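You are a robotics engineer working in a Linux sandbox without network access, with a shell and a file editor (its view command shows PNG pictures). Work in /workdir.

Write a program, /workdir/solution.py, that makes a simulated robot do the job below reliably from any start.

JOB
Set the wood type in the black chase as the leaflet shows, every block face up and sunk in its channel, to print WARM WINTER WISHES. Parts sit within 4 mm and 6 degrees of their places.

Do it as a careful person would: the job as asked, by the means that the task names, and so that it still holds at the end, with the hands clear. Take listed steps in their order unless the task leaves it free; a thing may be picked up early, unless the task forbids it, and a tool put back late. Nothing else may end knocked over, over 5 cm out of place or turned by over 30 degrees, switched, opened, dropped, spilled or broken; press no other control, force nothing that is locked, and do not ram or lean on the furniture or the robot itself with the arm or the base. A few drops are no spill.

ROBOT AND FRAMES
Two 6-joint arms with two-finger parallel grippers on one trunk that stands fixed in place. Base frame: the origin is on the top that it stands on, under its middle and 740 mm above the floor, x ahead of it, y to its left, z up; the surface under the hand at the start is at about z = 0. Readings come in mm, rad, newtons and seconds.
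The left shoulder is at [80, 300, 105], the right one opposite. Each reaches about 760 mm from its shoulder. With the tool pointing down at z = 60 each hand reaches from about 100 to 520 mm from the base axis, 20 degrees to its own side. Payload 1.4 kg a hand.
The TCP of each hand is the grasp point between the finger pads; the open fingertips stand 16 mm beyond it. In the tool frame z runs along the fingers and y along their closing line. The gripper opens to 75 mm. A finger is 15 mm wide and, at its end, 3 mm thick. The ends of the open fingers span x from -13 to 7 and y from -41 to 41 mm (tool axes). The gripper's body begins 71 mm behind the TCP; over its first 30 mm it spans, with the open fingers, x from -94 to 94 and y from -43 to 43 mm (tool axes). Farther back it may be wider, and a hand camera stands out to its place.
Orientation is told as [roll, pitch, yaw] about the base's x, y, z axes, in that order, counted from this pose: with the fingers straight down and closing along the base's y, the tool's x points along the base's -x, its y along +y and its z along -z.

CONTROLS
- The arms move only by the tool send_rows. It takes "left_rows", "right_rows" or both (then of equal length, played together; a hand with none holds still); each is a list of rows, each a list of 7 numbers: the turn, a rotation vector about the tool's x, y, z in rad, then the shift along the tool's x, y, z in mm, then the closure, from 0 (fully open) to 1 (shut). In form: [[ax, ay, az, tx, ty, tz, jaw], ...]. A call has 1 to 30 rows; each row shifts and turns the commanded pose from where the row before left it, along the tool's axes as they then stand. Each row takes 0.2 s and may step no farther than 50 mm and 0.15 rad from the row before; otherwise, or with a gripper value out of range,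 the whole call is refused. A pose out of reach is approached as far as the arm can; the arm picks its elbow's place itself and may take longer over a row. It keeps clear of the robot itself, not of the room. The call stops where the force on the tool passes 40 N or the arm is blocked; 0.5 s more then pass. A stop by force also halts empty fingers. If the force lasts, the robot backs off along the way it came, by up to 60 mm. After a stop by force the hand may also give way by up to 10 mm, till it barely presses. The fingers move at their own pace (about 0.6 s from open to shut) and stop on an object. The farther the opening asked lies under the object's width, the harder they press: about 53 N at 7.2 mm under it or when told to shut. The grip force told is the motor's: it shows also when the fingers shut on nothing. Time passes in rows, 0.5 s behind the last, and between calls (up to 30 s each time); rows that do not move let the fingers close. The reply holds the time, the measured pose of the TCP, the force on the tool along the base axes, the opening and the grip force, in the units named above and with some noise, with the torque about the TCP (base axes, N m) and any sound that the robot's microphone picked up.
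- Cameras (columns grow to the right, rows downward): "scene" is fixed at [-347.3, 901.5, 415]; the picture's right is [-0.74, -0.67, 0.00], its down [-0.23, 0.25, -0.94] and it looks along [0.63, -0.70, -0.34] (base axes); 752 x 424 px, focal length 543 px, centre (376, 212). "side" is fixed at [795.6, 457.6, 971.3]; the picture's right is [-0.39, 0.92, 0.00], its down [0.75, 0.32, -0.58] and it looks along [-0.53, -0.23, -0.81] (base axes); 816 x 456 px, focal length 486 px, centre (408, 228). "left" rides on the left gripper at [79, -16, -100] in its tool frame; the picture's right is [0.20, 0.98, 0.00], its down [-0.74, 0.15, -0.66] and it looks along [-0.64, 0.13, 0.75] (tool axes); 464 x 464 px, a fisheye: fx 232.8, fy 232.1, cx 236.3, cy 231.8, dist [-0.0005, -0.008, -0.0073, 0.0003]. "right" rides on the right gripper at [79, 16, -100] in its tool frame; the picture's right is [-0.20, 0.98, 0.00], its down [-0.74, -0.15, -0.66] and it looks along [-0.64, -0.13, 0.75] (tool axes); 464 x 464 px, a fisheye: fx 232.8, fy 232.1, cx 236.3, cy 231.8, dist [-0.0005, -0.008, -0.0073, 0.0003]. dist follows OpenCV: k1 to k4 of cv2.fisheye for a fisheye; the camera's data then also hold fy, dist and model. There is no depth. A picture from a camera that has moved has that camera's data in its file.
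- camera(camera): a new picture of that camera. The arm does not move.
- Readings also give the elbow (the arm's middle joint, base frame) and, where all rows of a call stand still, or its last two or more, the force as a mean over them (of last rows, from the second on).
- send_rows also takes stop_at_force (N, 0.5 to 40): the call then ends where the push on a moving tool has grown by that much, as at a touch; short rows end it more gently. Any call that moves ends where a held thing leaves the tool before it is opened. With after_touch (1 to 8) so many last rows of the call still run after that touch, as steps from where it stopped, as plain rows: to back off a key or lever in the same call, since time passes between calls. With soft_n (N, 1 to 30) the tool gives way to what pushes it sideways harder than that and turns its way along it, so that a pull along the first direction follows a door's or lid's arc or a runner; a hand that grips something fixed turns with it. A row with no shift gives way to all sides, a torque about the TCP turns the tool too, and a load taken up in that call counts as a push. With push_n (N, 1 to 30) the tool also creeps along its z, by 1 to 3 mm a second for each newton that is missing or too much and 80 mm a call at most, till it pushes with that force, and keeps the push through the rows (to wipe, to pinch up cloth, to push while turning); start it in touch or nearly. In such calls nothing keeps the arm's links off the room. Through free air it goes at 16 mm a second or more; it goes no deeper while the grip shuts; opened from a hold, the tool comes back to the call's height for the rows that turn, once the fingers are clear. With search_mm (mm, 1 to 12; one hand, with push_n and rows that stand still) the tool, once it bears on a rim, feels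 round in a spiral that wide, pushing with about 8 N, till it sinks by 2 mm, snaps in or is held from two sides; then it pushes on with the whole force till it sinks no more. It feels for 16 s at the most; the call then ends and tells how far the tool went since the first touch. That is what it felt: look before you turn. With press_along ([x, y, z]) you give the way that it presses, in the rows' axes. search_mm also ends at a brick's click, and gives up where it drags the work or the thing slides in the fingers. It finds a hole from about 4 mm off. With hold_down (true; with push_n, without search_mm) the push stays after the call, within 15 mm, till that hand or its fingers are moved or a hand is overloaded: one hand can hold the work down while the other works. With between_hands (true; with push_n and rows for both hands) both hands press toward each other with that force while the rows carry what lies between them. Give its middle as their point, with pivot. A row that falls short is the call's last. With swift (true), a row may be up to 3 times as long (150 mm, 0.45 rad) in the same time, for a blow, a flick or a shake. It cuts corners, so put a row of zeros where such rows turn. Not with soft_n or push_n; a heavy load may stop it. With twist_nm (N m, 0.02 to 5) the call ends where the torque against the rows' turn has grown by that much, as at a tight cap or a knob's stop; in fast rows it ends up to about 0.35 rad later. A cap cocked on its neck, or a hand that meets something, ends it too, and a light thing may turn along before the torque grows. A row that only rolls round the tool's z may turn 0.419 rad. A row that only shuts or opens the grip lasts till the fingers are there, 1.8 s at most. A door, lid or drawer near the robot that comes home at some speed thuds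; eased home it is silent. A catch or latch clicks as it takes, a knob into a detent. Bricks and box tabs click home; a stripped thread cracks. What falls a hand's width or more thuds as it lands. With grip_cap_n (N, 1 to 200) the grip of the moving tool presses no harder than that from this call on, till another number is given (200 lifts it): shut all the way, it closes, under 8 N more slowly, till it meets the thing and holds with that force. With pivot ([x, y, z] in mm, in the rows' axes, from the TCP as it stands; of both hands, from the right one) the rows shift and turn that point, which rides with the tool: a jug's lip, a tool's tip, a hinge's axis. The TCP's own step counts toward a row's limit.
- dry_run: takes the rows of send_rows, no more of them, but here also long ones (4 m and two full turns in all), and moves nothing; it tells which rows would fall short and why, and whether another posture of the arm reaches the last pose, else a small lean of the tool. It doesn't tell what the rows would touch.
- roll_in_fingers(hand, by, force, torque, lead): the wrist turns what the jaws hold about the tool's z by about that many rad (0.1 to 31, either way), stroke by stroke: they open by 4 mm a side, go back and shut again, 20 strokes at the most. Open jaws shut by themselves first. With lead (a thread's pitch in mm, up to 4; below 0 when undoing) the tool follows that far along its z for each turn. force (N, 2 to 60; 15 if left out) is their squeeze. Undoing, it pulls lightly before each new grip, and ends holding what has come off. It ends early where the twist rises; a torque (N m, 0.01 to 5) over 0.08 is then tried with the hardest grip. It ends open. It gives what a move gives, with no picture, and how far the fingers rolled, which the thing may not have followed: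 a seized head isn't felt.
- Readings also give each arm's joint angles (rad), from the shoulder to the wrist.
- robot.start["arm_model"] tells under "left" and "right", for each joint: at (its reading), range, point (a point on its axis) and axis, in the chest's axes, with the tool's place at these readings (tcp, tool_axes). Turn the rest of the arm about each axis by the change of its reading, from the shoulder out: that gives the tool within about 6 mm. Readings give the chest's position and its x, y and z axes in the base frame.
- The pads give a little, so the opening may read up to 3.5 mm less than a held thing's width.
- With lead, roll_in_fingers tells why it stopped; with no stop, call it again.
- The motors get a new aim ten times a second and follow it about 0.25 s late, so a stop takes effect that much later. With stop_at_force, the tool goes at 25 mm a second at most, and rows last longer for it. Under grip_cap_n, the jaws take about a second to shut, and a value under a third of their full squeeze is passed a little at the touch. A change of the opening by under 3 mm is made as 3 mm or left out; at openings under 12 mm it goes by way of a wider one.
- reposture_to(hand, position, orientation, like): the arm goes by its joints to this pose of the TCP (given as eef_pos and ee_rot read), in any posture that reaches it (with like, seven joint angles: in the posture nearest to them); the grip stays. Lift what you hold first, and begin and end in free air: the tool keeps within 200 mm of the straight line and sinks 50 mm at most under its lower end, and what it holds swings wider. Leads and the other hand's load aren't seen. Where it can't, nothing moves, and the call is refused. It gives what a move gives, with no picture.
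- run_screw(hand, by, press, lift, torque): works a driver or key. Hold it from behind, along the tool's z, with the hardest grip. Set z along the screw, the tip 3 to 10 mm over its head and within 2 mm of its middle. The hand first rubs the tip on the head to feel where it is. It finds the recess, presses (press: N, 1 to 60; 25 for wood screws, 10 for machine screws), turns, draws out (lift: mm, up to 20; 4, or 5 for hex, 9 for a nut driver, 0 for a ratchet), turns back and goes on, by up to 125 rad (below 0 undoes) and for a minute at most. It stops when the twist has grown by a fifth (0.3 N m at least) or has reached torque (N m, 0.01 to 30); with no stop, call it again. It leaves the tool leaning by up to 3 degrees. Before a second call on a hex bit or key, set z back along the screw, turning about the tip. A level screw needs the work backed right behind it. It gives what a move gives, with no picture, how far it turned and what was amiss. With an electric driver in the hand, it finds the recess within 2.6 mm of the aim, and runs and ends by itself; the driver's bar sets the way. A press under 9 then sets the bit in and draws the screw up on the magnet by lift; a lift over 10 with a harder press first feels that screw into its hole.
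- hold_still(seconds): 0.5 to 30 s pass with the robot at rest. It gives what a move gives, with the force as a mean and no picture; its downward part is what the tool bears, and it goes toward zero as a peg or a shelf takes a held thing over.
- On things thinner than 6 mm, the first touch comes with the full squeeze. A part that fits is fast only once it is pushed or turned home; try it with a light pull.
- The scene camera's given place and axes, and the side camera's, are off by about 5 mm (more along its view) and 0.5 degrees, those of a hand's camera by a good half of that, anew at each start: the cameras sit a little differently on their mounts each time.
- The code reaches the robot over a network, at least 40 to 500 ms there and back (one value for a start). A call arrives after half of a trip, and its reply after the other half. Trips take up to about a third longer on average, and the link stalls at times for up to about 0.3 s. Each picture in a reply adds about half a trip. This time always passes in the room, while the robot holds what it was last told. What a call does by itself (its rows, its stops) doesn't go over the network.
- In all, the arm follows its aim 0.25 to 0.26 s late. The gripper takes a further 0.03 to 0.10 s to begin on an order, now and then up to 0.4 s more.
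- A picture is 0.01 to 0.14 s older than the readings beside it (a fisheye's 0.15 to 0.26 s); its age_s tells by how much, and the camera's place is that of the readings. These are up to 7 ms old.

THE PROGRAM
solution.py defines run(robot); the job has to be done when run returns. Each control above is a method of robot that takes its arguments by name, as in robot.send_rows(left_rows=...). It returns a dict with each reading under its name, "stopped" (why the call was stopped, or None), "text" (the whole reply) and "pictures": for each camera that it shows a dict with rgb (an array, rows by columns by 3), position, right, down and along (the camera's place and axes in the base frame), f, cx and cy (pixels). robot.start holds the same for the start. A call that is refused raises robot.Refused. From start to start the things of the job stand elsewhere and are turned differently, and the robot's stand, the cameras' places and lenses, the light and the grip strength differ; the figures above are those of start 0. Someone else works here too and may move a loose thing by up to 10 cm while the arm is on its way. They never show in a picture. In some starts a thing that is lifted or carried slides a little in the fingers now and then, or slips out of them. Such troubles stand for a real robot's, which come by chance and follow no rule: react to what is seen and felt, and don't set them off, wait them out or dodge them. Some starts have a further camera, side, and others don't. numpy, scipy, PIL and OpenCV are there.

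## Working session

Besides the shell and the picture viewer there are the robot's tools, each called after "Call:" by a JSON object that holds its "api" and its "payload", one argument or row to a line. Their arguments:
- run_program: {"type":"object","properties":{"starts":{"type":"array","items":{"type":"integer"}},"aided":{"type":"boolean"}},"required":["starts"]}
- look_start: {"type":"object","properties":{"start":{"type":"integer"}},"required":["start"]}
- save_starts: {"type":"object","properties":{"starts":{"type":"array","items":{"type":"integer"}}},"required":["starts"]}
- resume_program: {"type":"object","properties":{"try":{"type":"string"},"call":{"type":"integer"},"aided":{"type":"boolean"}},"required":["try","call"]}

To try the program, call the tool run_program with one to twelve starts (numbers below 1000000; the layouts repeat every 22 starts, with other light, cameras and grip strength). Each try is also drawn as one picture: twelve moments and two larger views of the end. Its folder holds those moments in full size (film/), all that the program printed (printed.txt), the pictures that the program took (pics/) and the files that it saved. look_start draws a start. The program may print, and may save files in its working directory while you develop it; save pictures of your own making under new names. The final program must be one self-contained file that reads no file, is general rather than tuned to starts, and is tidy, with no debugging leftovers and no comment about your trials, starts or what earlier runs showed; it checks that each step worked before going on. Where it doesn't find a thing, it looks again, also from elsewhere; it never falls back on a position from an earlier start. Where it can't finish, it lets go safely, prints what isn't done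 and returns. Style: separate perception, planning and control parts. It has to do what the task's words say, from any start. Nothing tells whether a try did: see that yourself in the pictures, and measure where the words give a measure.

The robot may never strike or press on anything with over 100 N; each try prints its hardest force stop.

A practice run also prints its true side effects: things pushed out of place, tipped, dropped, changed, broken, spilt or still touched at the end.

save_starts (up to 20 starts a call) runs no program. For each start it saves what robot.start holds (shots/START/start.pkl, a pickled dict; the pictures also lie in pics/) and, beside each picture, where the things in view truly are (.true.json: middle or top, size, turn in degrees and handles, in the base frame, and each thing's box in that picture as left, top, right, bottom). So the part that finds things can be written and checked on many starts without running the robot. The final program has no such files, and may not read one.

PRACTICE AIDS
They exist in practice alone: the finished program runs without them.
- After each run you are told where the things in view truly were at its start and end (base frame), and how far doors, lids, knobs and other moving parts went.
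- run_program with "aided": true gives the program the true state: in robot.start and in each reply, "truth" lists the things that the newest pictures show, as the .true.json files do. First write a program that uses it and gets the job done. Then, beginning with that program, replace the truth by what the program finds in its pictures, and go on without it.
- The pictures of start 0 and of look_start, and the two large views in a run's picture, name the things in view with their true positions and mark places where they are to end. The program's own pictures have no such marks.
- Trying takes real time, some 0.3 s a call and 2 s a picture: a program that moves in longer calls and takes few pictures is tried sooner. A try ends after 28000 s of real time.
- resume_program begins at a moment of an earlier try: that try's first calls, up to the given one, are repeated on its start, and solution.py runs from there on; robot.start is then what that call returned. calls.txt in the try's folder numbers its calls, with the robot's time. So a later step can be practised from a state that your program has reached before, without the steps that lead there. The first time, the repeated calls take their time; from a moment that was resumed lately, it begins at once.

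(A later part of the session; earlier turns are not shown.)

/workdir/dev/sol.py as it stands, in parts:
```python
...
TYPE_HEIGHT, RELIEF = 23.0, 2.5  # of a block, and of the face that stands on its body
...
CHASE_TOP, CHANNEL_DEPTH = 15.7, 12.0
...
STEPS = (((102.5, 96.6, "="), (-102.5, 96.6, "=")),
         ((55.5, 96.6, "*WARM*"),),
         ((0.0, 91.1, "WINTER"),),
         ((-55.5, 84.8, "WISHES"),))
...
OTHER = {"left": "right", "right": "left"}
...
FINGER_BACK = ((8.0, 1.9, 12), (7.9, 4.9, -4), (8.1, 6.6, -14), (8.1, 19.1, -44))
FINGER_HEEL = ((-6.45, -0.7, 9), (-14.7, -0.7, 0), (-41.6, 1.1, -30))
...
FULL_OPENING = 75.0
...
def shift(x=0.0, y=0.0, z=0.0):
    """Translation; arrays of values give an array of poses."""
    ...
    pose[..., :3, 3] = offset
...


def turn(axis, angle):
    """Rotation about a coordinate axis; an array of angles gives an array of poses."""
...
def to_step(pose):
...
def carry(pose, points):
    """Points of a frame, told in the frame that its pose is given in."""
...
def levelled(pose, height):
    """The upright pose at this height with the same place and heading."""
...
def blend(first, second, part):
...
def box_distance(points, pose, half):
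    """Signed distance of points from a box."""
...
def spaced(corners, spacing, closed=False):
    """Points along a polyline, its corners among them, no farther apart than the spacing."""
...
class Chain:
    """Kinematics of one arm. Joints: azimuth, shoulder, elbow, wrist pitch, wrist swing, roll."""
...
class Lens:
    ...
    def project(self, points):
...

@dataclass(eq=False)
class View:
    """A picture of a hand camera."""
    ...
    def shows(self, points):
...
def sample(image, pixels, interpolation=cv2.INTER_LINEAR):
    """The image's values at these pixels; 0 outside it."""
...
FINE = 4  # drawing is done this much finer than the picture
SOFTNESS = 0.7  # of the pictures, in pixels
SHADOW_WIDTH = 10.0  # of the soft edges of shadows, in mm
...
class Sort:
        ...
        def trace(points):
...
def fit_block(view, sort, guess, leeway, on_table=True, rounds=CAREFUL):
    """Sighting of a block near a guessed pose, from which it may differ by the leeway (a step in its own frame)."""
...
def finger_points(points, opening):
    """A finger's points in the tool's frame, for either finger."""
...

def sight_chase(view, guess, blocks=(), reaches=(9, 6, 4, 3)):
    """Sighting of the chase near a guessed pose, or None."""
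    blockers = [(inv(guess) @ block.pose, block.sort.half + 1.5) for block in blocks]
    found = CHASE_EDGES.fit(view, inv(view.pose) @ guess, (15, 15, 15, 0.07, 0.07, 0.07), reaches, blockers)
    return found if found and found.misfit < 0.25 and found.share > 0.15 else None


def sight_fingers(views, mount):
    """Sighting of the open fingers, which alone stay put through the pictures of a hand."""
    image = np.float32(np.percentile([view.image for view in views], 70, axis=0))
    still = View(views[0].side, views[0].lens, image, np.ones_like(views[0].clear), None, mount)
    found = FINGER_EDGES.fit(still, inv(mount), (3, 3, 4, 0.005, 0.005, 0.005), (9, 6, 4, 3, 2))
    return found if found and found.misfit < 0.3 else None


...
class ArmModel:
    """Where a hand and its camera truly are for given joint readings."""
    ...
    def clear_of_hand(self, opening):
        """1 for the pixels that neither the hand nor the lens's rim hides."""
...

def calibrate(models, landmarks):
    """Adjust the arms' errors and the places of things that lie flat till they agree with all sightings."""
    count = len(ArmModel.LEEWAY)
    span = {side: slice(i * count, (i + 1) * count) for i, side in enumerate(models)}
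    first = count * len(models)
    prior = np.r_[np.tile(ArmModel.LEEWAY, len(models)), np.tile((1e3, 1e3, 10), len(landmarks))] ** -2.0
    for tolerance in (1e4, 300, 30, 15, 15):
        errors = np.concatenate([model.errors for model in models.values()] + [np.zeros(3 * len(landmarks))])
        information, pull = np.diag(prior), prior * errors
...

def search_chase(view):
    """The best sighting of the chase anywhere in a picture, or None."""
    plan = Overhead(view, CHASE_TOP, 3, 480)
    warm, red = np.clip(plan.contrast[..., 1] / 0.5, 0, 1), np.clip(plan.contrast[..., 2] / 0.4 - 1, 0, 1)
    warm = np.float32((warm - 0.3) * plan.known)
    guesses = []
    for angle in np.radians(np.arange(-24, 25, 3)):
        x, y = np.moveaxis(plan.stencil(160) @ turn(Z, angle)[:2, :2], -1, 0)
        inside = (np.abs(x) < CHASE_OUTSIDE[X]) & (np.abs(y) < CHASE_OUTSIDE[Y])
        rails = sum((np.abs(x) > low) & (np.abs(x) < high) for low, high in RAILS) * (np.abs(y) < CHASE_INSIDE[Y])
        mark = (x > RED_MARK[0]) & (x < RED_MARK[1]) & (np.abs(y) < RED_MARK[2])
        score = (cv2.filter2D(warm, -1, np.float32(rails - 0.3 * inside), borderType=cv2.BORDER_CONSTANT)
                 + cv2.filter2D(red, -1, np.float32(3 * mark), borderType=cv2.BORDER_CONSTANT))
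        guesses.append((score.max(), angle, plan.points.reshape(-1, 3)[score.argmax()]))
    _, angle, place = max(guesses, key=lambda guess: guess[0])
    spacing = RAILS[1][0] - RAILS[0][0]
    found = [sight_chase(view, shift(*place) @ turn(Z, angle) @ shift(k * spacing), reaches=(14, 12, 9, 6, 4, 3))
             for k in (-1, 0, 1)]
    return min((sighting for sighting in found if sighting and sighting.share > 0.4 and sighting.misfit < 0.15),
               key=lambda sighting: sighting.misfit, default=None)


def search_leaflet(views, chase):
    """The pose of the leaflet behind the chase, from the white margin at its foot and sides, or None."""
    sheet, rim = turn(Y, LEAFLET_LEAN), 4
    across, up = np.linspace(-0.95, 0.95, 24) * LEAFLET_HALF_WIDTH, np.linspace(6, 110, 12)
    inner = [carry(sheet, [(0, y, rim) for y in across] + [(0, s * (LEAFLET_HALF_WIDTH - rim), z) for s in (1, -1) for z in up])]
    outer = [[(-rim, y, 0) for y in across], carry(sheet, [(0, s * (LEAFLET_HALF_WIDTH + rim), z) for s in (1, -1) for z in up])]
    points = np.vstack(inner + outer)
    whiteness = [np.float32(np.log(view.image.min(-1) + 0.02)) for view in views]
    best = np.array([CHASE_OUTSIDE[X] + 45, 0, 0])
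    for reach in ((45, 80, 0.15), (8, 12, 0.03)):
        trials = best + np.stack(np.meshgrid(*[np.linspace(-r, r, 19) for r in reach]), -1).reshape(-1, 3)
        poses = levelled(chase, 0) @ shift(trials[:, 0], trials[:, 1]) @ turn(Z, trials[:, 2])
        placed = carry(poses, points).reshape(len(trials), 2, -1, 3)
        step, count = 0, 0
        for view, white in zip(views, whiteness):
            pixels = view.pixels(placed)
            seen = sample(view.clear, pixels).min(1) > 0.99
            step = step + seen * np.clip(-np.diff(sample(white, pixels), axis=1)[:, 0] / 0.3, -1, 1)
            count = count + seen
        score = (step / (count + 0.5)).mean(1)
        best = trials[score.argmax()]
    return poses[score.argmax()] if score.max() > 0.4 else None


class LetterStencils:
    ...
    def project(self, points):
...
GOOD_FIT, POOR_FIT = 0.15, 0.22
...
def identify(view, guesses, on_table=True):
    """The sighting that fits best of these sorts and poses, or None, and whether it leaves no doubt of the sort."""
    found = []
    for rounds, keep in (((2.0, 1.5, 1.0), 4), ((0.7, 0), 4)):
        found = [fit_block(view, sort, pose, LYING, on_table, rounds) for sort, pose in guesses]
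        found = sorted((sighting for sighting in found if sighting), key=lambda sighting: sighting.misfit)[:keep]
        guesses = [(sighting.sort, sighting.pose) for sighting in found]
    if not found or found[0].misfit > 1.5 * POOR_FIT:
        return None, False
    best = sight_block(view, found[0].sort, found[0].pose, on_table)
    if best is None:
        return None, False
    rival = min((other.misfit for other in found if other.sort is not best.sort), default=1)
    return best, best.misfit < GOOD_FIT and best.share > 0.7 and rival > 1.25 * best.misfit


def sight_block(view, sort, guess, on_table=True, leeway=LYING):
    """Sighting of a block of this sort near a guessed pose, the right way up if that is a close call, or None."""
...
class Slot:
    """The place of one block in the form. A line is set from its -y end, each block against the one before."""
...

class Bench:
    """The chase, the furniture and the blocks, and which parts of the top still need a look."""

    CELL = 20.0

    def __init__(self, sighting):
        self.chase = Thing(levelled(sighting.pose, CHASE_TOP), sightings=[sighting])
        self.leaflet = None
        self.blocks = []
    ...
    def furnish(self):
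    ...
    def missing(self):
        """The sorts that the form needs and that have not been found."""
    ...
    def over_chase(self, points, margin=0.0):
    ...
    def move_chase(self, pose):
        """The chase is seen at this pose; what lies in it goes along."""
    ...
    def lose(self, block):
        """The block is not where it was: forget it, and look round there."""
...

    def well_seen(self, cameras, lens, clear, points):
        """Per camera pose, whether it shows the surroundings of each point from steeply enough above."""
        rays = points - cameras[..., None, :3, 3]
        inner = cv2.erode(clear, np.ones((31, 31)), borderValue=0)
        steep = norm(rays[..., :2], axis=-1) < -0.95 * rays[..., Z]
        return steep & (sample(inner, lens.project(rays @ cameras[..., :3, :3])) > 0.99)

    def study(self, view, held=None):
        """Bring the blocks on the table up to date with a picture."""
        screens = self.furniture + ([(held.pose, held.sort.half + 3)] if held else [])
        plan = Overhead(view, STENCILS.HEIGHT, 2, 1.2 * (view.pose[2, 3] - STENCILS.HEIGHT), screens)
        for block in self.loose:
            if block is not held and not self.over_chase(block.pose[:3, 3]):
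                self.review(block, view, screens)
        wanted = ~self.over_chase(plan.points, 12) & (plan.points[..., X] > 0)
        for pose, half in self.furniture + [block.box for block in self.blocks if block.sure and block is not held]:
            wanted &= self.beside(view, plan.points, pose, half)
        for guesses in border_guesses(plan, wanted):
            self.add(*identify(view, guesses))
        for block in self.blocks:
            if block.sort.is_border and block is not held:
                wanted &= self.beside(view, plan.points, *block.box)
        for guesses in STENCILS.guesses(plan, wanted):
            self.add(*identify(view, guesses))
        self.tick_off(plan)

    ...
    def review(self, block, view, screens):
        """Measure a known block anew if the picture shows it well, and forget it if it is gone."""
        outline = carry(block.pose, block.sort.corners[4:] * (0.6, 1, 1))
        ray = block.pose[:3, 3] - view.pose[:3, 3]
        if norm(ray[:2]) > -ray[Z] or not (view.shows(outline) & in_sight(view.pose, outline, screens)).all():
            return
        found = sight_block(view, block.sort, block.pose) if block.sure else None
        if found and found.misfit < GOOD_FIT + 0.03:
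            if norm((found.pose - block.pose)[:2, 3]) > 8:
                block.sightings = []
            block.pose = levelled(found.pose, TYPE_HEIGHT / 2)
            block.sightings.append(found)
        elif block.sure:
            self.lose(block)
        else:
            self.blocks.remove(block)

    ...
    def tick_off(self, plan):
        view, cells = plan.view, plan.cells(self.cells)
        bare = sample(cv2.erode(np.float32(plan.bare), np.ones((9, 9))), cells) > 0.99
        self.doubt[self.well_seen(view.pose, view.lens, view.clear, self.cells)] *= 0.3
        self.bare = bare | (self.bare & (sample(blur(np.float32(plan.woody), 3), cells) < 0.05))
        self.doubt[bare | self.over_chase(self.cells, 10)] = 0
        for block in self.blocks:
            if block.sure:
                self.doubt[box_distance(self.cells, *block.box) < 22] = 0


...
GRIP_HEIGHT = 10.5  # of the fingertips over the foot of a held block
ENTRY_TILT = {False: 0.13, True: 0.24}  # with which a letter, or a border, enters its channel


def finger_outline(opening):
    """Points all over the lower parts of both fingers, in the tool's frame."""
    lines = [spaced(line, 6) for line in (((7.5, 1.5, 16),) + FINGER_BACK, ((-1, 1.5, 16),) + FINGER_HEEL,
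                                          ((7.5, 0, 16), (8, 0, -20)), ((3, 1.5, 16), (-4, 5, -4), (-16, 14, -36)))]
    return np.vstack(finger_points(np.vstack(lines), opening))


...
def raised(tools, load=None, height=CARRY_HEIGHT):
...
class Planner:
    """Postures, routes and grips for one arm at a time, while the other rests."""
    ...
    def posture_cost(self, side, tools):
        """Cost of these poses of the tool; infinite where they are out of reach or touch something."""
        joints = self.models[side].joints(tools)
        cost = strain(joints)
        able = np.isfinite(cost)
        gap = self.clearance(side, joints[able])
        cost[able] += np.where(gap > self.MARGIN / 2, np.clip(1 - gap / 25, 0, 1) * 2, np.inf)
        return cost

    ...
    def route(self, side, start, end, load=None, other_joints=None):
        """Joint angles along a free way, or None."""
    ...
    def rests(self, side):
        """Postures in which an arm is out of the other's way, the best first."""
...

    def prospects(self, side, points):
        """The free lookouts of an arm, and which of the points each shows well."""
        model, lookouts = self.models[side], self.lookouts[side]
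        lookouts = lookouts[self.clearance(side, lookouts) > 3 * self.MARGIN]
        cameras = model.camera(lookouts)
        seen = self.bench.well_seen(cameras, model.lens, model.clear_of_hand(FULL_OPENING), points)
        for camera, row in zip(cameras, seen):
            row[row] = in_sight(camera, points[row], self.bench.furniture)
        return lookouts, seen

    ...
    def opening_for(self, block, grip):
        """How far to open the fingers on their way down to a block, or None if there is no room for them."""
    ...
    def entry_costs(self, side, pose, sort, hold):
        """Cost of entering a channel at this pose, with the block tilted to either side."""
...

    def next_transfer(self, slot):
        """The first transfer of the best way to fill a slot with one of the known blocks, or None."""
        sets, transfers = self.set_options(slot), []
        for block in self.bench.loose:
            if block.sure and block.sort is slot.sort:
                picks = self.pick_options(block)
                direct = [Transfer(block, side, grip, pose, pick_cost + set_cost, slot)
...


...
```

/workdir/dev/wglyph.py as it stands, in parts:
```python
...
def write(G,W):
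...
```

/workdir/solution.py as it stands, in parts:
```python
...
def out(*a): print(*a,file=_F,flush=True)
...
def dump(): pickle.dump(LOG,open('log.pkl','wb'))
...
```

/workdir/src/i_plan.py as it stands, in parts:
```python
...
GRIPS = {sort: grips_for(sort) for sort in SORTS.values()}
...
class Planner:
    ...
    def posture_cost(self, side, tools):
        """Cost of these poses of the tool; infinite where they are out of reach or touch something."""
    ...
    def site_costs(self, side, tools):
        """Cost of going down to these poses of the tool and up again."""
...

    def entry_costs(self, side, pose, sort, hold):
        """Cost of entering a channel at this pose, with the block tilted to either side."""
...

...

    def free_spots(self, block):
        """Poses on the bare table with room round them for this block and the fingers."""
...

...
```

```bash
cd /workdir; python3 - <<'E'
p='/workdir/src/i_plan.py'; s=open(p).read()
old=s[s.index("def finger_outline(opening):"):s.index("@dataclass(eq=False)\nclass Grip:")]
new='''FINGER_OUTLINE = np.vstack([spaced(line, 6) for line in (
    ((7.5, 1.5, 16),) + FINGER_BACK, ((-1, 1.5, 16),) + FINGER_HEEL,
    ((7.5, 0, 16), (8, 0, -20)), ((3, 1.5, 16), (-4, 5, -4), (-16, 14, -36)))])


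def finger_outline(opening):
    """Points all over the lower parts of both fingers, in the tool's frame."""
    return np.vstack(finger_points(FINGER_OUTLINE, opening))


'''
s=s.replace("enters its channel\n\n\n"+old,"enters its channel\n"+new)
s=s.replace("def prospects(self, side, points):","def prospects(self, side, points, slant=STEEP):").replace("model.clear_of_hand(FULL_OPENING), points)","model.clear_of_hand(FULL_OPENING), points, slant)")
s=s.replace("self.bench.well_seen(","well_seen(")
s+='''

def entry_pose(slot, turned, wall, across, along, foot, tilt):
    """A block's pose in the chase's frame on its way into a channel.

    It is tilted toward one wall (+1 or -1, along x). Its lower edge lies so far across, toward that wall,
    from where it is to end, and so high above the chase's top.
    """
    half = slot.sort.half
    return (shift(slot.x + wall * (half[Y] + across), along, foot) @ turn(Y, wall * tilt)
            @ shift(-wall * half[Y], 0, half[Z]) @ turn(Z, np.pi * turned - np.pi / 2))


def entry_moves(slot, beside):
    """The ways down to the channel and into it, as across, along, foot, tilt; beside is where the free stretch begins.

    The block dips its lower edge into the channel, slides to the wall and straightens along it, so that it finds
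    its way although the arm is less exact than the channel's play.
    """
    tilt, half = ENTRY_TILT[slot.sort.is_border], slot.sort.half[X]
    start = slot.spread if slot.sort.is_border else beside + half + 3.5
    snug = slot.spread if slot.sort.is_border else slot.packed - 1.5
    along = snug if slot.closes_line else start
    down = [(-3, start, 22, tilt / 2), (-3, start, 15, tilt), (-3, start, 9, tilt), (-3, start, 4.5, tilt)]
    enter = [(-3, (start + along) / 2, 4.5, tilt), (-3, along, 4, tilt), (-3, along, 0, tilt), (-3, along, -3.3, tilt),
             (-3, along, -3.3, tilt), (0, along, -3.5, tilt), (3, along, -3.7, tilt), (3, along, -3.7, tilt),
             (3, along, -3.7, tilt * 0.6), (3, along, -3.7, tilt * 0.3), (3, along, -4, 0), (2.5, along, -6, 0),
             (1.5, along, -8, 0), (0, along, -9, 0)]
    close_up = [(0, (along + snug) / 2, -9, 0), (0, snug, -9, 0)]
    return down, enter, close_up
'''
open(p,'w').write(s)
p='/workdir/src/h_bench.py'; s=open(p).read()
old=s[s.index("    def well_seen("):s.index("    def study(")]
s=s.replace(old,'').replace("self.well_seen(","well_seen(")
s=s.replace("class Bench:",'''STEEP = 0.95  # the greatest slant from which a block is told for sure


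def well_seen(cameras, lens, clear, points, slant=STEEP):
    """Per camera pose, whether it shows the surroundings of each point from steeply enough above."""
    rays = points - cameras[..., None, :3, 3]
    inner = cv2.erode(clear, np.ones((31, 31)), borderValue=0)
    steep = norm(rays[..., :2], axis=-1) < -slant * rays[..., Z]
    return steep & (sample(inner, lens.project(rays @ cameras[..., :3, :3])) > 0.99)


class Bench:''')
s=s.replace('''    def study(self, view, held=None):
        """Bring the blocks on the table up to date with a picture."""
        screens = self.furniture + ([(held.pose, held.sort.half + 3)] if held else [])
''','''    def study(self, view, measured=None):
        """Bring the blocks on the table up to date with a picture; one may have been measured in it already."""
        screens = self.furniture + ([(measured.pose, measured.sort.half + 3)] if measured else [])
''').replace("if block is not held and not self.over","if block is not measured and not self.over").replace(" if block.sure and block is not held]"," if block.sure]").replace("if block.sort.is_border and block is not held:","if block.sort.is_border:")
s=s.replace('''            if block.sure:
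                self.doubt[box_distance(self.cells, *block.box) < 22] = 0''','''            self.doubt[box_distance(self.cells, *block.box) < 22] = 0 if block.sure else 1.5''')
open(p,'w').write(s)
E
cat > src/j_control.py <<'E'


# ======================================================================================
# Control
# ======================================================================================

class Setback(Exception):
    """Something did not go as planned; another try may do it."""


FINGERS_DOWN = np.diag([-1.0, 1.0, -1.0])  # the tool's axes when its orientation reads zero


def read_pose(reply, side):
    pose = shift(*reply[f"{side}_eef_pos"])
    pose[:3, :3] = Rotation.from_euler("xyz", reply[f"{side}_ee_rot"]).as_matrix() @ FINGERS_DOWN
    return pose


class Lead:
    """How far each joint's command has to lie ahead of its reading, for sag and friction; learnt from the moves."""

    FRICTION = np.array([3.5, 13, 8, 9, 8, 7]) * 1e-3
    SCATTER = 0.003

    def __init__(self, chain):
        self.chain = chain
        self.information = np.tile(np.diag(1 / np.square([0.006, 0.01, 0.003, 0.002])), (6, 1, 1))
        self.evidence = self.information[:, 2] * self.FRICTION[:, None]

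    def terms(self, joints, pulling):
        twists = self.chain.twists(joints)
        lever = (twists[:3].T + np.cross(twists[3:].T, self.chain.tool(joints)[:3, 3]))[:, Z] / 300
        return np.stack([np.ones(6), lever, pulling, pulling * lever], 1)

    def needed(self, joints, pulling):
        weights = np.linalg.solve(self.information, self.evidence[..., None])[..., 0]
        return (weights * self.terms(joints, pulling)).sum(1)

    def learn(self, command, joints, pulling, moved):
        terms = self.terms(joints, pulling) * moved[:, None] / self.SCATTER
        self.information += terms[:, :, None] * terms[:, None]
        self.evidence += terms * (command - joints)[:, None] / self.SCATTER


class Arm:
    """One arm with its gripper and camera. Joint angles are those that the arm reads, poses are true ones."""

    ROW_SHIFT, ROW_TURN, ROWS_A_CALL = 48.0, 0.145, 30
    LEAST_MOVE = 0.0015  # of a joint

    def __init__(self, robot, side):
        self.robot, self.side = robot, side
        self.model = ArmModel(side, robot.start["pictures"][side], read_pose(robot.start, side))
        self.chain = self.model.chain
        self.lead = Lead(self.chain)
        self.closure = 0.0
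        self.read(robot.start)
        self.command, self.pulling = self.joints.copy(), np.zeros(6)

    def read(self, reply):
        self.joints = self.chain.joints(read_pose(reply, self.side))
        self.opening = reply[f"{self.side}_gripper_width"]

    @property
    def tool(self):
        return self.model.tool(self.joints)

    def look(self):
        return self.model.view(self.robot.camera(camera=self.side)["pictures"][self.side], self.opening)

    def anchor(self):
        """Rows are steps from the pose last commanded: make sure which that is. Only in free air."""
        pose = self.chain.tool(self.command)
        angles = Rotation.from_matrix(pose[:3, :3] @ FINGERS_DOWN).as_euler("xyz")
        try:
            self.read(self.robot.reposture_to(hand=self.side, position=pose[:3, 3].tolist(), orientation=angles.tolist()))
        except self.robot.Refused as refusal:
            raise Setback(f"the {self.side} arm cannot go there") from refusal

    def rows_to(self, command):
        first, last = self.chain.tool(self.command), self.chain.tool(command)
        step = to_step(inv(first) @ last)
        count = int(max(norm(step[:3]) / self.ROW_SHIFT, norm(step[3:]) / self.ROW_TURN)) + 1
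        poses = [blend(first, last, part) for part in np.linspace(0, 1, count + 1)]
        self.command = command
        return [[*np.roll(to_step(inv(a) @ b), 3).tolist(), self.closure] for a, b in zip(poses, poses[1:])]

    def still(self, count):
        return [[0.0] * 6 + [self.closure]] * count

    def send(self, rows):
        for first in range(0, len(rows), self.ROWS_A_CALL):
            reply = self.robot.send_rows(**{f"{self.side}_rows": rows[first:first + self.ROWS_A_CALL]})
            self.read(reply)
            if reply["stopped"] or "out of reach" in reply["text"]:
                self.command, self.pulling = self.joints + self.lead.needed(self.joints, np.zeros(6)), np.zeros(6)
                raise Setback(f"the {self.side} arm stopped short: {reply['stopped'] or 'out of reach'}")

    def follow(self, path, rest=1, touches=False):
        """Lead the joints through these angles, a row or more for each, and rest for some rows."""
        if not np.isfinite(path).all():
            raise Setback(f"the {self.side} arm is too short for that")
        rows, reached, travelled = [], self.joints.copy(), np.zeros(6)
        for joints in path:
            moves = np.abs(joints - reached) > self.LEAST_MOVE
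            pulling = np.where(moves, np.sign(joints - reached), self.pulling)
            travelled = travelled * (pulling == self.pulling) + moves * np.abs(joints - reached)
            self.pulling, reached = pulling, np.where(moves, joints, reached)
            command = np.clip(joints + self.lead.needed(joints, pulling), Chain.LOW + 0.003, Chain.HIGH - 0.003)
            rows += self.rows_to(np.where(moves, command, self.command))
        self.send(rows + self.still(rest))
        if not touches:
            self.lead.learn(self.command, self.joints, self.pulling, travelled > 0.015)

    def travel(self, path, rest=2):
        """Go along a finely spaced way at a brisk pace, easing in and out."""
        tools = self.chain.tool(path)
        turns = Rotation.from_matrix(tools[:, :3, :3])
        effort = np.maximum(norm(np.diff(tools[:, :3, 3], axis=0), axis=1) / 40, (turns[:-1].inv() * turns[1:]).magnitude() / 0.125)
        effort = np.r_[0, np.cumsum(effort + 1e-9)]
        count = int(effort[-1]) + 1
        marks = np.unique(np.r_[0.35, np.arange(1, count + 1), count - 0.45, count - 0.12]) * effort[-1] / count
        self.follow(np.stack([np.interp(marks, effort, angles) for angles in path.T], 1), rest)

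    def move(self, tools, **how):
        self.follow(self.model.joints(np.array(tools)), **how)

    def glide(self, tool, step=9.0, **how):
        """Go straight to a pose."""
        start = self.tool
        count = int(norm((tool - start)[:3, 3]) / step) + 1
        self.move([blend(start, tool, part) for part in np.r_[np.arange(1, count), count - 0.3, count] / count], **how)

    def settle(self, tool, tolerance, tries=3, **how):
        """Correct what is left of a move; gives the distance that remains, as a vector."""
        for _ in range(tries):
            if norm((self.tool - tool)[:3, 3]) < tolerance:
                break
            self.move([tool], **how)
        return (self.tool - tool)[:3, 3]

    def set_opening(self, opening):
        closure = float(np.clip(1 - opening / FULL_OPENING, 0, 1))
        if closure != self.closure:
            self.closure = closure
            self.send(self.still(2))
E
cat > src/k_job.py <<'E'


# ======================================================================================
# The job
# ======================================================================================

IN_HAND = (5, 0.8, 4, 0.02, 0.15, 0.02)  # leeway for a held block
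IN_CHASE = (4, 2, 4, 0.08, 0.08, 0.08)  # and for one that has been set


class Survey:
    """Moves one arm at a time about the bench, and finds what lies on it."""

    def __init__(self, robot):
        self.arms = {side: Arm(robot, side) for side in OTHER}
        self.models = {side: arm.model for side, arm in self.arms.items()}
        self.views = [arm.model.view(robot.start["pictures"][side], arm.opening) for side, arm in self.arms.items()]
        self.bench = self.planner = self.active = None

    def begin(self):
        self.find_chase()
        for side in sorted(self.arms, key=lambda side: -self.models[side].chain.side * self.bench.chase.pose[1, 3]):
            self.get_to_know(self.call_on(side))
            self.search_with(side, 20)
        self.search()
        self.calibrate()

    def find_chase(self):
        """Swing the hands toward the middle, away from what stands at the sides, and turn them till the chase shows."""
        found = []
        for swing, roll in ((0.42, 0), (0.42, 0.6), (0.2, -0.6), (0.2, 0.9), (0.2, 0)):
            for arm in self.arms.values():
                arm.anchor()
                goal = np.r_[-swing * arm.chain.side, arm.joints[1:5], roll * arm.chain.side]
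                arm.travel(np.linspace(arm.joints, goal, 20))
                self.views.append(arm.look())
                found += filter(None, [search_chase(self.views[-1])])
            if found:
                break
        else:
            raise Setback("the chase cannot be found")
        self.bench = Bench(found[0])
        self.bench.chase.sightings = found
        self.calibrate()
        self.planner = Planner(self.models, self.bench)
        self.planner.resting = {side: arm.joints for side, arm in self.arms.items()}

    def calibrate(self):
        bench = self.bench
        calibrate(self.models, [bench.chase] + [block for block in bench.blocks if block.sure and block.sightings])
        for view in self.views:
            view.pose = self.models[view.side].camera(view.joints)
        bench.furnish()

    def get_to_know(self, arm):
        """Measure an arm's errors on the chase and on its own fingers, and the leaflet's place."""
        bench, first = self.bench, len(self.views)
        marks = carry(bench.chase.pose, np.stack(np.meshgrid(*[np.linspace(-100, 100, 7)] * 2, 0), -1).reshape(-1, 3))
        lookouts, seen = self.planner.prospects(arm.side, marks, 1.6)
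        promise = seen.mean(1) / norm(arm.model.camera(lookouts)[:, :3, 3] - bench.chase.pose[:3, 3], axis=1) ** 0.5
        count = 0
        for _ in range(9):
            lookout = lookouts[(promise / (8 + norm(lookouts - arm.joints, axis=1))).argmax()]
            promise *= np.minimum(norm(lookouts - lookout, axis=1) / 1.6, 1)
            found = self.go_to(arm, lookout) and search_chase(self.keep(arm.look()))
            if found:
                bench.chase.sightings.append(found)
                self.calibrate()
                count += 1
            own = [view for view in self.views if view.side == arm.side]
            arm.model.fingers = sight_fingers(own, arm.model.told_mount) if count >= 4 else None
            if arm.model.fingers:
                break
        self.calibrate()
        if bench.leaflet is None:
            bench.leaflet = search_leaflet(self.views, bench.chase.pose)
            bench.furnish()
        for view in self.views[first:]:
            bench.study(view)

    def keep(self, view):
        self.views.append(view)
        return view

    def search_with(self, side, least_gain, slant=STEEP):
        """Look with one arm where most is left to be seen, while that is worth it and blocks are missing."""
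        lookouts, seen = self.planner.prospects(side, self.bench.cells, slant)
        while self.bench.missing():
            gain = seen @ self.bench.doubt
            if gain.max(initial=0) < least_gain:
                return
            arm = self.call_on(side)
            best = (gain / (3 + norm(lookouts - arm.joints, axis=1))).argmax()
            seen[norm(lookouts - lookouts[best], axis=1) < 0.3] = False
            if self.go_to(arm, lookouts[best]):
                self.bench.study(self.keep(arm.look()))

    def search(self):
        for least_gain, slant in ((10, STEEP), (3, STEEP), (2, 1.15)):
            for side in (self.active, OTHER[self.active]):
                self.search_with(side, least_gain, slant)

    def call_on(self, side):
        """Put the other arm to rest, and give this one."""
        if self.active != side:
            self.rest(self.arms[OTHER[side]])
            self.active = side
        return self.arms[side]

    def rest(self, arm):
        if not any(self.go_to(arm, joints) for joints in self.planner.rests(arm.side)[:12]):
            raise Setback(f"the {arm.side} arm finds no place to rest")

    def go_to(self, arm, joints, load=None):
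        """Travel to a posture; False if there is no free way."""
        self.planner.resting = {side: each.joints for side, each in self.arms.items()}
        path = self.planner.route(arm.side, arm.joints, joints, load)
        if path is not None:
            arm.travel(path)
            self.planner.resting[arm.side] = arm.joints
        return path is not None


class Compositor(Survey):
    """Sets the form, block by block, and checks each."""

    TRIES = 12  # transfers for one slot

    def set_form(self):
        for step in self.bench.steps:
            while open_slots := [slot for slot in step if slot.block is None]:
                self.fill(open_slots[0])

    def fill(self, slot):
        for _ in range(self.TRIES):
            transfer = self.planner.next_transfer(slot)
            try:
                if transfer:
                    self.carry_out(transfer)
                else:
                    self.search()
            except Setback as setback:
                print(f"{slot.name}: {setback}")
                self.recover(transfer)
            if slot.block:
                return
        raise Setback(f"the {slot.name} could not be set")

    def recover(self, transfer):
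        arm = self.arms[self.active]
        if transfer:
            transfer.block.failures[transfer.side, transfer.grip] += 1
        if arm.closure == 1:
            arm.set_opening(arm.opening + 12)
        arm.glide(raised(arm.tool), touches=True)
        arm.anchor()
        arm.set_opening(FULL_OPENING)

    def carry_out(self, transfer):
        arm = self.call_on(transfer.side)
        if self.locate(arm, transfer.block, transfer.grip):
            self.pick_up(arm, transfer.block, transfer.grip)
            view, hold = self.bring(arm, transfer)
            if transfer.slot:
                self.insert(arm, transfer, view, hold)
                self.inspect(arm, transfer.slot, transfer.block)
            else:
                self.put_down(arm, transfer, view, hold)

    def hover(self, arm, tool, load=None):
        if not self.go_to(arm, arm.model.joints(raised(tool, load)), load):
            raise Setback("no free way leads there")

    def locate(self, arm, block, grip):
        """Go over a block and measure it; False if it is not where it was."""
        expected, model = block.pose, arm.model
        camera = raised(expected @ grip.approach) @ model.mount
        top = expected[None, :3, 3] + (0, 0, TYPE_HEIGHT / 2)
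        arm.set_opening(FULL_OPENING)
        if well_seen(camera, model.lens, model.clear_of_hand(FULL_OPENING), top)[0]:
            self.hover(arm, expected @ grip.approach)
        else:
            self.look_over(arm, top)
        view = arm.look()
        found = sight_block(view, block.sort, expected, not self.bench.over_chase(top[0]))
        if found:
            block.pose = found.pose if self.bench.over_chase(top[0]) else levelled(found.pose, found.pose[2, 3])
        else:
            self.bench.lose(block)
        self.bench.study(view, found and block)
        return found and norm(to_step(inv(expected) @ block.pose) / (8, 8, 8, 0.2, 0.2, 0.12)) < 1

    def look_over(self, arm, points):
        lookouts, seen = self.planner.prospects(arm.side, points, 1.15)
        distances = norm(arm.model.camera(lookouts)[:, :3, 3] - points.mean(0), axis=1)
        order = np.argsort(distances + 30 * norm(lookouts - arm.joints, axis=1) - 500 * seen.mean(1))
        if not any(self.go_to(arm, lookout) for lookout in lookouts[order[:5]]):
            raise Setback("no free way leads to a place to look from")

    def pick_up(self, arm, block, grip):
        tool, opening = block.pose @ grip.approach, self.planner.opening_for(block, grip)
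        if opening is None:
            raise Setback("there is no room for the fingers")
        if norm((arm.tool - raised(tool))[:3, 3]) > 6:
            self.hover(arm, tool)
        arm.set_opening(opening)
        arm.glide(tool)
        if norm(arm.settle(tool, 1.5, 2, touches=True)) > 4:
            raise Setback("the fingers did not get down beside the block")
        arm.set_opening(0)
        self.check_hold(arm, grip)
        block.sightings = []
        load = (block.sort, inv(grip.hold))
        arm.glide(raised(arm.tool, load), rest=0)
        self.check_hold(arm, grip)

    @staticmethod
    def check_hold(arm, grip):
        if not -4.5 < arm.opening - grip.width < 2:
            raise Setback("the block is not in the fingers")

    def bring(self, arm, transfer):
        """Carry the block over its goal; gives the picture from there, and the tool's pose in the block's frame."""
        block, grip = transfer.block, transfer.grip
        self.hover(arm, transfer.goal @ grip.hold, (block.sort, inv(grip.hold)))
        self.check_hold(arm, grip)
        view = arm.look()
        tool = arm.model.tool(view.joints)
        leeway = IN_HAND if grip.width == block.sort.depth else np.array(IN_HAND)[[1, 0, 2, 4, 3, 5]]
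        found = fit_block(view, block.sort, tool @ inv(grip.hold), leeway, on_table=False)
        if found is None or found.misfit > POOR_FIT:
            raise Setback("the block in the fingers cannot be made out")
        block.pose = found.pose
        return view, inv(found.pose) @ tool

    def put_down(self, arm, transfer, view, hold):
        block = transfer.block
        self.bench.study(view, block)
        tool = transfer.goal @ hold
        arm.glide(shift(z=3) @ tool)
        arm.glide(shift(z=-0.5) @ tool, touches=True)
        block.pose = levelled(arm.tool @ inv(hold), TYPE_HEIGHT / 2)
        self.release(arm, transfer.grip)

    @staticmethod
    def release(arm, grip):
        arm.set_opening(grip.width + 12)
        arm.glide(raised(arm.tool), rest=0)
        arm.set_opening(FULL_OPENING)

    def measure_chase(self, view):
        """The chase's pose as this picture shows it."""
        bench = self.bench
        found = sight_chase(view, bench.chase.pose, bench.blocks)
        if found is None:
            raise Setback("the chase cannot be made out")
        bench.move_chase(found.pose)
        return found.pose

    def insert(self, arm, transfer, view, hold):
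        slot, block = transfer.slot, transfer.block
        chase = self.measure_chase(view)
        turned = (inv(chase) @ transfer.goal)[1, 0] > 0
        costs = self.planner.entry_costs(arm.side, transfer.goal, slot.sort, hold)
        wall = (1, -1)[costs.argmin()] * (1 if turned else -1) * -1
        beside = -slot.channel_end
        if slot.before:
            beside = (inv(self.bench.chase.pose) @ slot.before.block.pose)[1, 3] + slot.before.sort.half[X]
        down, enter, close_up = ([chase @ entry_pose(slot, turned, wall, *move) @ hold for move in moves]
                                 for moves in entry_moves(slot, beside))
        for _ in range(3):
            arm.move(down)
            arm.settle(down[-1], 0.8)
            arm.move(enter, touches=True)
            if arm.settle(enter[-1], 2.5, 1, touches=True)[Z] < 3:
                break
            arm.glide(shift(z=20) @ arm.tool, touches=True)
        else:
            raise Setback("the block does not go in")
        if not slot.closes_line:
            arm.move(close_up, touches=True)
        block.pose = arm.tool @ inv(hold)
        block.pose[2, 3] = CHASE_TOP - CHANNEL_DEPTH + TYPE_HEIGHT / 2
        self.release(arm, transfer.grip)

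    def inspect(self, arm, slot, block):
        """Look whether the block sits in its slot."""
        view = arm.look()
        chase = self.measure_chase(view)
        found = sight_block(view, block.sort, block.pose, False, IN_CHASE)
        if found is None:
            raise Setback("the block that was set cannot be made out")
        block.pose = self.bench.chase.pose @ inv(chase) @ found.pose
        offset = (inv(slot.pose()) @ inv(chase) @ found.pose)
        if abs(offset[0, 3]) > 8 or abs(offset[1, 3]) > 2 or offset[2, 3] > 2.5 or offset[2, 2] < np.cos(0.09):
            raise Setback("the block does not sit right")
        slot.block = block


def run(robot):
    compositor = Compositor(robot)
    try:
        compositor.begin()
        compositor.set_form()
    except Setback as setback:
        print(f"Not done: {setback}")
E
cat > dev/trace.py <<'E'


# ---------------- practice-only tracing ----------------
import pickle as _pk, time as _tm, functools as _ft, traceback as _tb
np.set_printoptions(linewidth=220, suppress=True, precision=2)
_F = open("log.txt", "w"); _D = []; _S = dict(calls=0, t=0.0, pics=0, truth=None)
def _out(*a): print("%4d %6.1f" % (_S["calls"], _S["t"]), *a, file=_F, flush=True)
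def _p(T): return None if T is None else "(%.1f %.1f %.1f | %.1f %.1f %.1f)" % (*T[:3, 3], *np.degrees(Rotation.from_matrix(T[:3, :3]).as_euler("xyz")))
def _wrap(owner, name, after=None, before=None):
    f = owner[name] if isinstance(owner, dict) else getattr(owner, name)
    static = not isinstance(owner, dict) and isinstance(owner.__dict__.get(name), staticmethod)
    @_ft.wraps(f)
    def g(*a, **k):
        if before: before(*a, **k)
        r = f(*a, **k)
        if after: after(r, *a, **k)
        return r
    if isinstance(owner, dict): owner[name] = g
    else: setattr(owner, name, staticmethod(g) if static else g)
class _Robot:
    def __init__(s, r): s.r = r; s.start = r.start; s.Refused = r.Refused
    def __getattr__(s, n):
        def call(**k):
            rd = getattr(s.r, n)(**k); _S["calls"] += 1; _S["t"] = rd.get("time_s", _S["t"]); _S["last"] = rd
            if n == "camera": _S["pics"] += 1
            if rd.get("stopped") or "out of reach" in rd["text"]: _out("STOP", rd.get("stopped"), rd["text"][:300].replace("\n", " "))
            return rd
        return call
_G = globals()
def _look(v, arm):
    v.call = _S["calls"]
    _D.append(("view", _S["calls"], arm.side, _S["last"]["pictures"][arm.side], arm.opening, arm.model.errors.copy()))
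_wrap(Arm, "look", _look)
def _follow(r, arm, path, rest=1, touches=False):
    e = arm.tool[:3, 3] - arm.model.tool(path[-1])[:3, 3]
    _D.append(("move", _S["calls"], arm.side, path[-1].copy(), arm.joints.copy(), arm.command.copy(), arm.pulling.copy(), touches))
    _out("   mv", arm.side[0], len(path), arm.tool[:3, 3].round(), "err", e.round(1), ((arm.joints - path[-1]) * 1e3).round().astype(int), "F", _S["last"][arm.side + "_force"], "w", arm.opening, "T" if touches else "")
_wrap(Arm, "follow", _follow)
_wrap(Arm, "set_opening", lambda r, arm, o: _out("   open", o, arm.opening))
_wrap(_G, "search_chase", lambda r, v: _out("search_chase", r and (round(r.misfit, 2), round(r.share, 2), _p(r.pose))))
_wrap(_G, "sight_fingers", lambda r, v, m: _out("fingers", r and (round(r.misfit, 2), to_step(inv(m) @ inv(r.relative)))))
_wrap(_G, "search_leaflet", lambda r, v, c, *a: _out("leaflet", r is not None and _p(inv(c) @ r)))
_wrap(Survey, "calibrate", lambda r, s: _out("calib", _p(s.bench.chase.pose), [(m.errors * np.tile([1, 1, 1, 1e3, 1e3, 1e3], 3) * np.r_[[1] * 6, [1e3] * 3, [1] * 9]).round().astype(int) for m in s.models.values()]))
def _study(r, b, v, m=None):
    if m is None: _out("study", "".join(k.sort.name + ("" if k.sure else "?") for k in b.blocks), "missing", "".join(s.name * n for s, n in b.missing().items()), "doubt", round(b.doubt.sum()))
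_wrap(Bench, "study", _study)
_wrap(Bench, "lose", lambda r, b, k: _out("LOSE", k.sort.name, _p(k.pose)))
def _begin(r, s):
    for k in s.bench.blocks: _out("block", k.sort.name, k.sure, _p(k.pose), len(k.sightings), np.round([x.misfit for x in k.sightings], 2))
_wrap(Survey, "begin", _begin)
def _plan(T, p, slot): _out("PLAN", slot.name, T and (T.side, "set" if T.slot else "regrip", round(T.cost, 1), _p(T.block.pose), "->", _p(T.goal), "grip", _p(T.grip.approach)))
_wrap(Planner, "next_transfer", _plan)
def _sb(r, v, sort, guess, *a, **k):
    if _S.get("quiet"): return
    _out("  sight", sort.name, r and (round(r.misfit, 3), round(r.share, 2), _p(inv(guess) @ r.pose)))
    if r: _D.append(("block", v.call, sort.name, r.relative, r.misfit, a))
_wrap(_G, "sight_block", _sb)
_wrap(Bench, "study", lambda *a: _S.update(quiet=False), lambda *a: _S.update(quiet=True))
_wrap(_G, "sight_chase", lambda r, v, g, *a, **k: "reaches" in k or _out("  chase", r and (round(r.misfit, 2), round(r.share, 2), _p(inv(g) @ r.pose))))
_wrap(Compositor, "bring", lambda r, s, arm, T: _out("  held", _p(T.grip.hold @ inv(r[1]))))
_wrap(Compositor, "inspect", lambda r, s, arm, slot, b: _out("SET", slot.name, _p(inv(slot.pose(slot.packed)) @ inv(s.bench.chase.pose) @ b.pose)))
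_wrap(Compositor, "recover", None, lambda *a: _out("SETBACK", _tb.format_exc().strip().split("\n")[-1]))
_run = run
def run(robot):
    t = _tm.process_time()
    try: _run(_Robot(robot))
    except BaseException: _out(_tb.format_exc()); raise
    finally:
        _out("END cpu", round(_tm.process_time() - t), "pics", _S["pics"]); _pk.dump(_D, open("trace.pkl", "wb"))
E
cat > dev/build.py <<'E'
import glob,sys
txt=''.join(open(f).read() for f in sorted(glob.glob('/workdir/src/*.py')))
open('/workdir/dev/sol.py','w').write(txt)
if 'trace' in sys.argv: open('/workdir/solution.py','w').write(txt+open('/workdir/dev/trace.py').read()+''.join(open(a).read() for a in sys.argv[2:]))
if 'final' in sys.argv: open('/workdir/solution.py','w').write(txt)
E
cd dev; cat > x1.py <<'E'
Compositor.TRIES=4
E
python3 build.py trace x1.py; python3 -m pyflakes sol.py 2>&1 | head; python3 - <<'E'
from sol import *
s=Slot(STEPS[1][0],1,None)
for turned in(0,1):
  for i,t in enumerate((1,-1)):
    P=s.pose()@turn(Z,np.pi*turned)@turn(X,0.13*t)
    print(turned,i,P[:3,2].round(2),[ (w,entry_pose(s,turned,w,0,0,0,.13)[:3,2].round(2)) for w in(1,-1)], (s.pose()@turn(Z,np.pi*turned))[1,0])
E
```

```text
python3.13: No module named pyflakes
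0 0 [-0.13 -0.    0.99] [(1, array([0.13, 0.  , 0.99])), (-1, array([-0.13,  0.  ,  0.99]))] -1.0
0 1 [0.13 0.   0.99] [(1, array([0.13, 0.  , 0.99])), (-1, array([-0.13,  0.  ,  0.99]))] -1.0
1 0 [ 0.13 -0.    0.99] [(1, array([0.13, 0.  , 0.99])), (-1, array([-0.13,  0.  ,  0.99]))] 1.0
1 1 [-0.13  0.    0.99] [(1, array([0.13, 0.  , 0.99])), (-1, array([-0.13,  0.  ,  0.99]))] 1.0
```

```bash
cd /workdir; python3 - <<'E'
p='/workdir/src/i_plan.py'; s=open(p).read()
old=s[s.index("    def entry_costs("):s.index("    def free_spots(")]
new='''    def entry_costs(self, side, slot, turned, hold):
        """Cost of entering a slot with the block tilted toward either wall."""
        poses = [[entry_pose(slot, turned, wall, 0, slot.spread, foot, ENTRY_TILT[slot.sort.is_border])
                  for foot in (-4, 15)] for wall in WALLS]
        return self.posture_cost(side, self.bench.chase.pose @ np.array(poses) @ hold).max(1)

    def set_options(self, slot):
        """Cost, side, grip and the block's pose of each way to fill a slot."""
        options = []
        turns = (False, True) if slot.sort.name in EITHER_WAY_UP else (False,)
        for side, grip, turned in product(self.models, GRIPS[slot.sort][0], turns):
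            pose = self.bench.chase.pose @ slot.pose() @ turn(Z, np.pi * turned)
            cost = self.site_costs(side, pose @ grip.hold) if grip.sets else np.inf
            if np.isfinite(cost):
                cost += self.entry_costs(side, slot, turned, grip.hold).min() / 2 + grip.cost
                options += [(cost, side, grip, pose)] if np.isfinite(cost) else []
        return sorted(options, key=lambda option: option[0])

'''
s=s.replace(old,new).replace("enters its channel\n","enters its channel\nWALLS = (1, -1)\n",1)
open(p,'w').write(s)
p='/workdir/src/k_job.py'; s=open(p).read()
s=s.replace('''        costs = self.planner.entry_costs(arm.side, transfer.goal, slot.sort, hold)
        wall = (1, -1)[costs.argmin()] * (1 if turned else -1) * -1
''','''        wall = WALLS[self.planner.entry_costs(arm.side, slot, turned, hold).argmin()]
''')
open(p,'w').write(s)
E
cd dev; python3 build.py trace x1.py
```

```text
(no output)
```

Call:
{"api": "run_program", "payload": {
  "starts": [7]
}}

```text
start 7: the program ran to its end; ended at 313 s after 117 calls; force stops 0; side effects: none; picture: runs/009_start7/film.png
truly, at the start (base frame, mm): diamond border block middle [499.0, 513.0, 12.0], turned -3.0 degrees; diamond border block middle [296.0, 41.0, 12.0], turned -5.0 degrees; star block middle [255.0, 362.0, 12.0], turned 87.0 degrees; letter w block middle [295.0, -260.0, 12.0], turned -38.0 degrees; letter a block middle [225.0, -67.0, 12.0], turned 162.0 degrees; letter r block middle [411.0, 644.0, 12.0], turned 67.0 degrees; letter m block middle [193.0, 382.0, 12.0], turned 91.0 degrees; star block middle [460.0, 72.0, 12.0], turned 124.0 degrees; letter w block middle [256.0, 481.0, 12.0], turned -176.0 degrees; letter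 i block middle [519.0, -201.0, 12.0], turned -61.0 degrees; letter n block middle [104.0, -62.0, 12.0], turned -88.0 degrees; letter t block middle [290.0, -40.0, 12.0], turned 119.0 degrees; letter e block middle [122.0, 532.0, 12.0], turned 179.0 degrees; letter r block middle [318.0, 446.0, 12.0], turned 94.0 degrees; letter w block middle [358.0, 514.0, 12.0], turned 114.0 degrees; letter i block middle [180.0, 476.0, 12.0], turned 65.0 degrees
truly, at the end (base frame, mm): diamond border block middle [499.0, 513.0, 12.0], turned -3.0 degrees; diamond border block middle [437.0, 235.0, 21.0], turned 90.0 degrees; star block middle [255.0, 362.0, 12.0], turned 87.0 degrees; letter w block middle [295.0, -260.0, 12.0], turned -38.0 degrees; letter a block middle [225.0, -67.0, 12.0], turned 162.0 degrees; letter r block middle [411.0, 644.0, 12.0], turned 67.0 degrees; letter m block middle [193.0, 382.0, 12.0], turned 91.0 degrees; star block middle [460.0, 72.0, 12.0], turned 124.0 degrees; letter w block middle [256.0, 481.0, 12.0], turned -176.0 degrees; letter i block middle [519.0, -201.0, 12.0], turned -61.0 degrees; letter n block middle [104.0, -62.0, 12.0], turned -88.0 degrees; letter t block middle [290.0, -40.0, 12.0], turned 119.0 degrees; letter e block middle [122.0, 532.0, 12.0], turned 179.0 degrees; letter r block middle [318.0, 446.0, 12.0], turned 94.0 degrees; letter w block middle [358.0, 514.0, 12.0], turned 114.0 degrees; letter i block middle [180.0, 476.0, 12.0], turned 65.0 degrees
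far border: the block in the fingers cannot be made out
Not done: the far border could not be set
```

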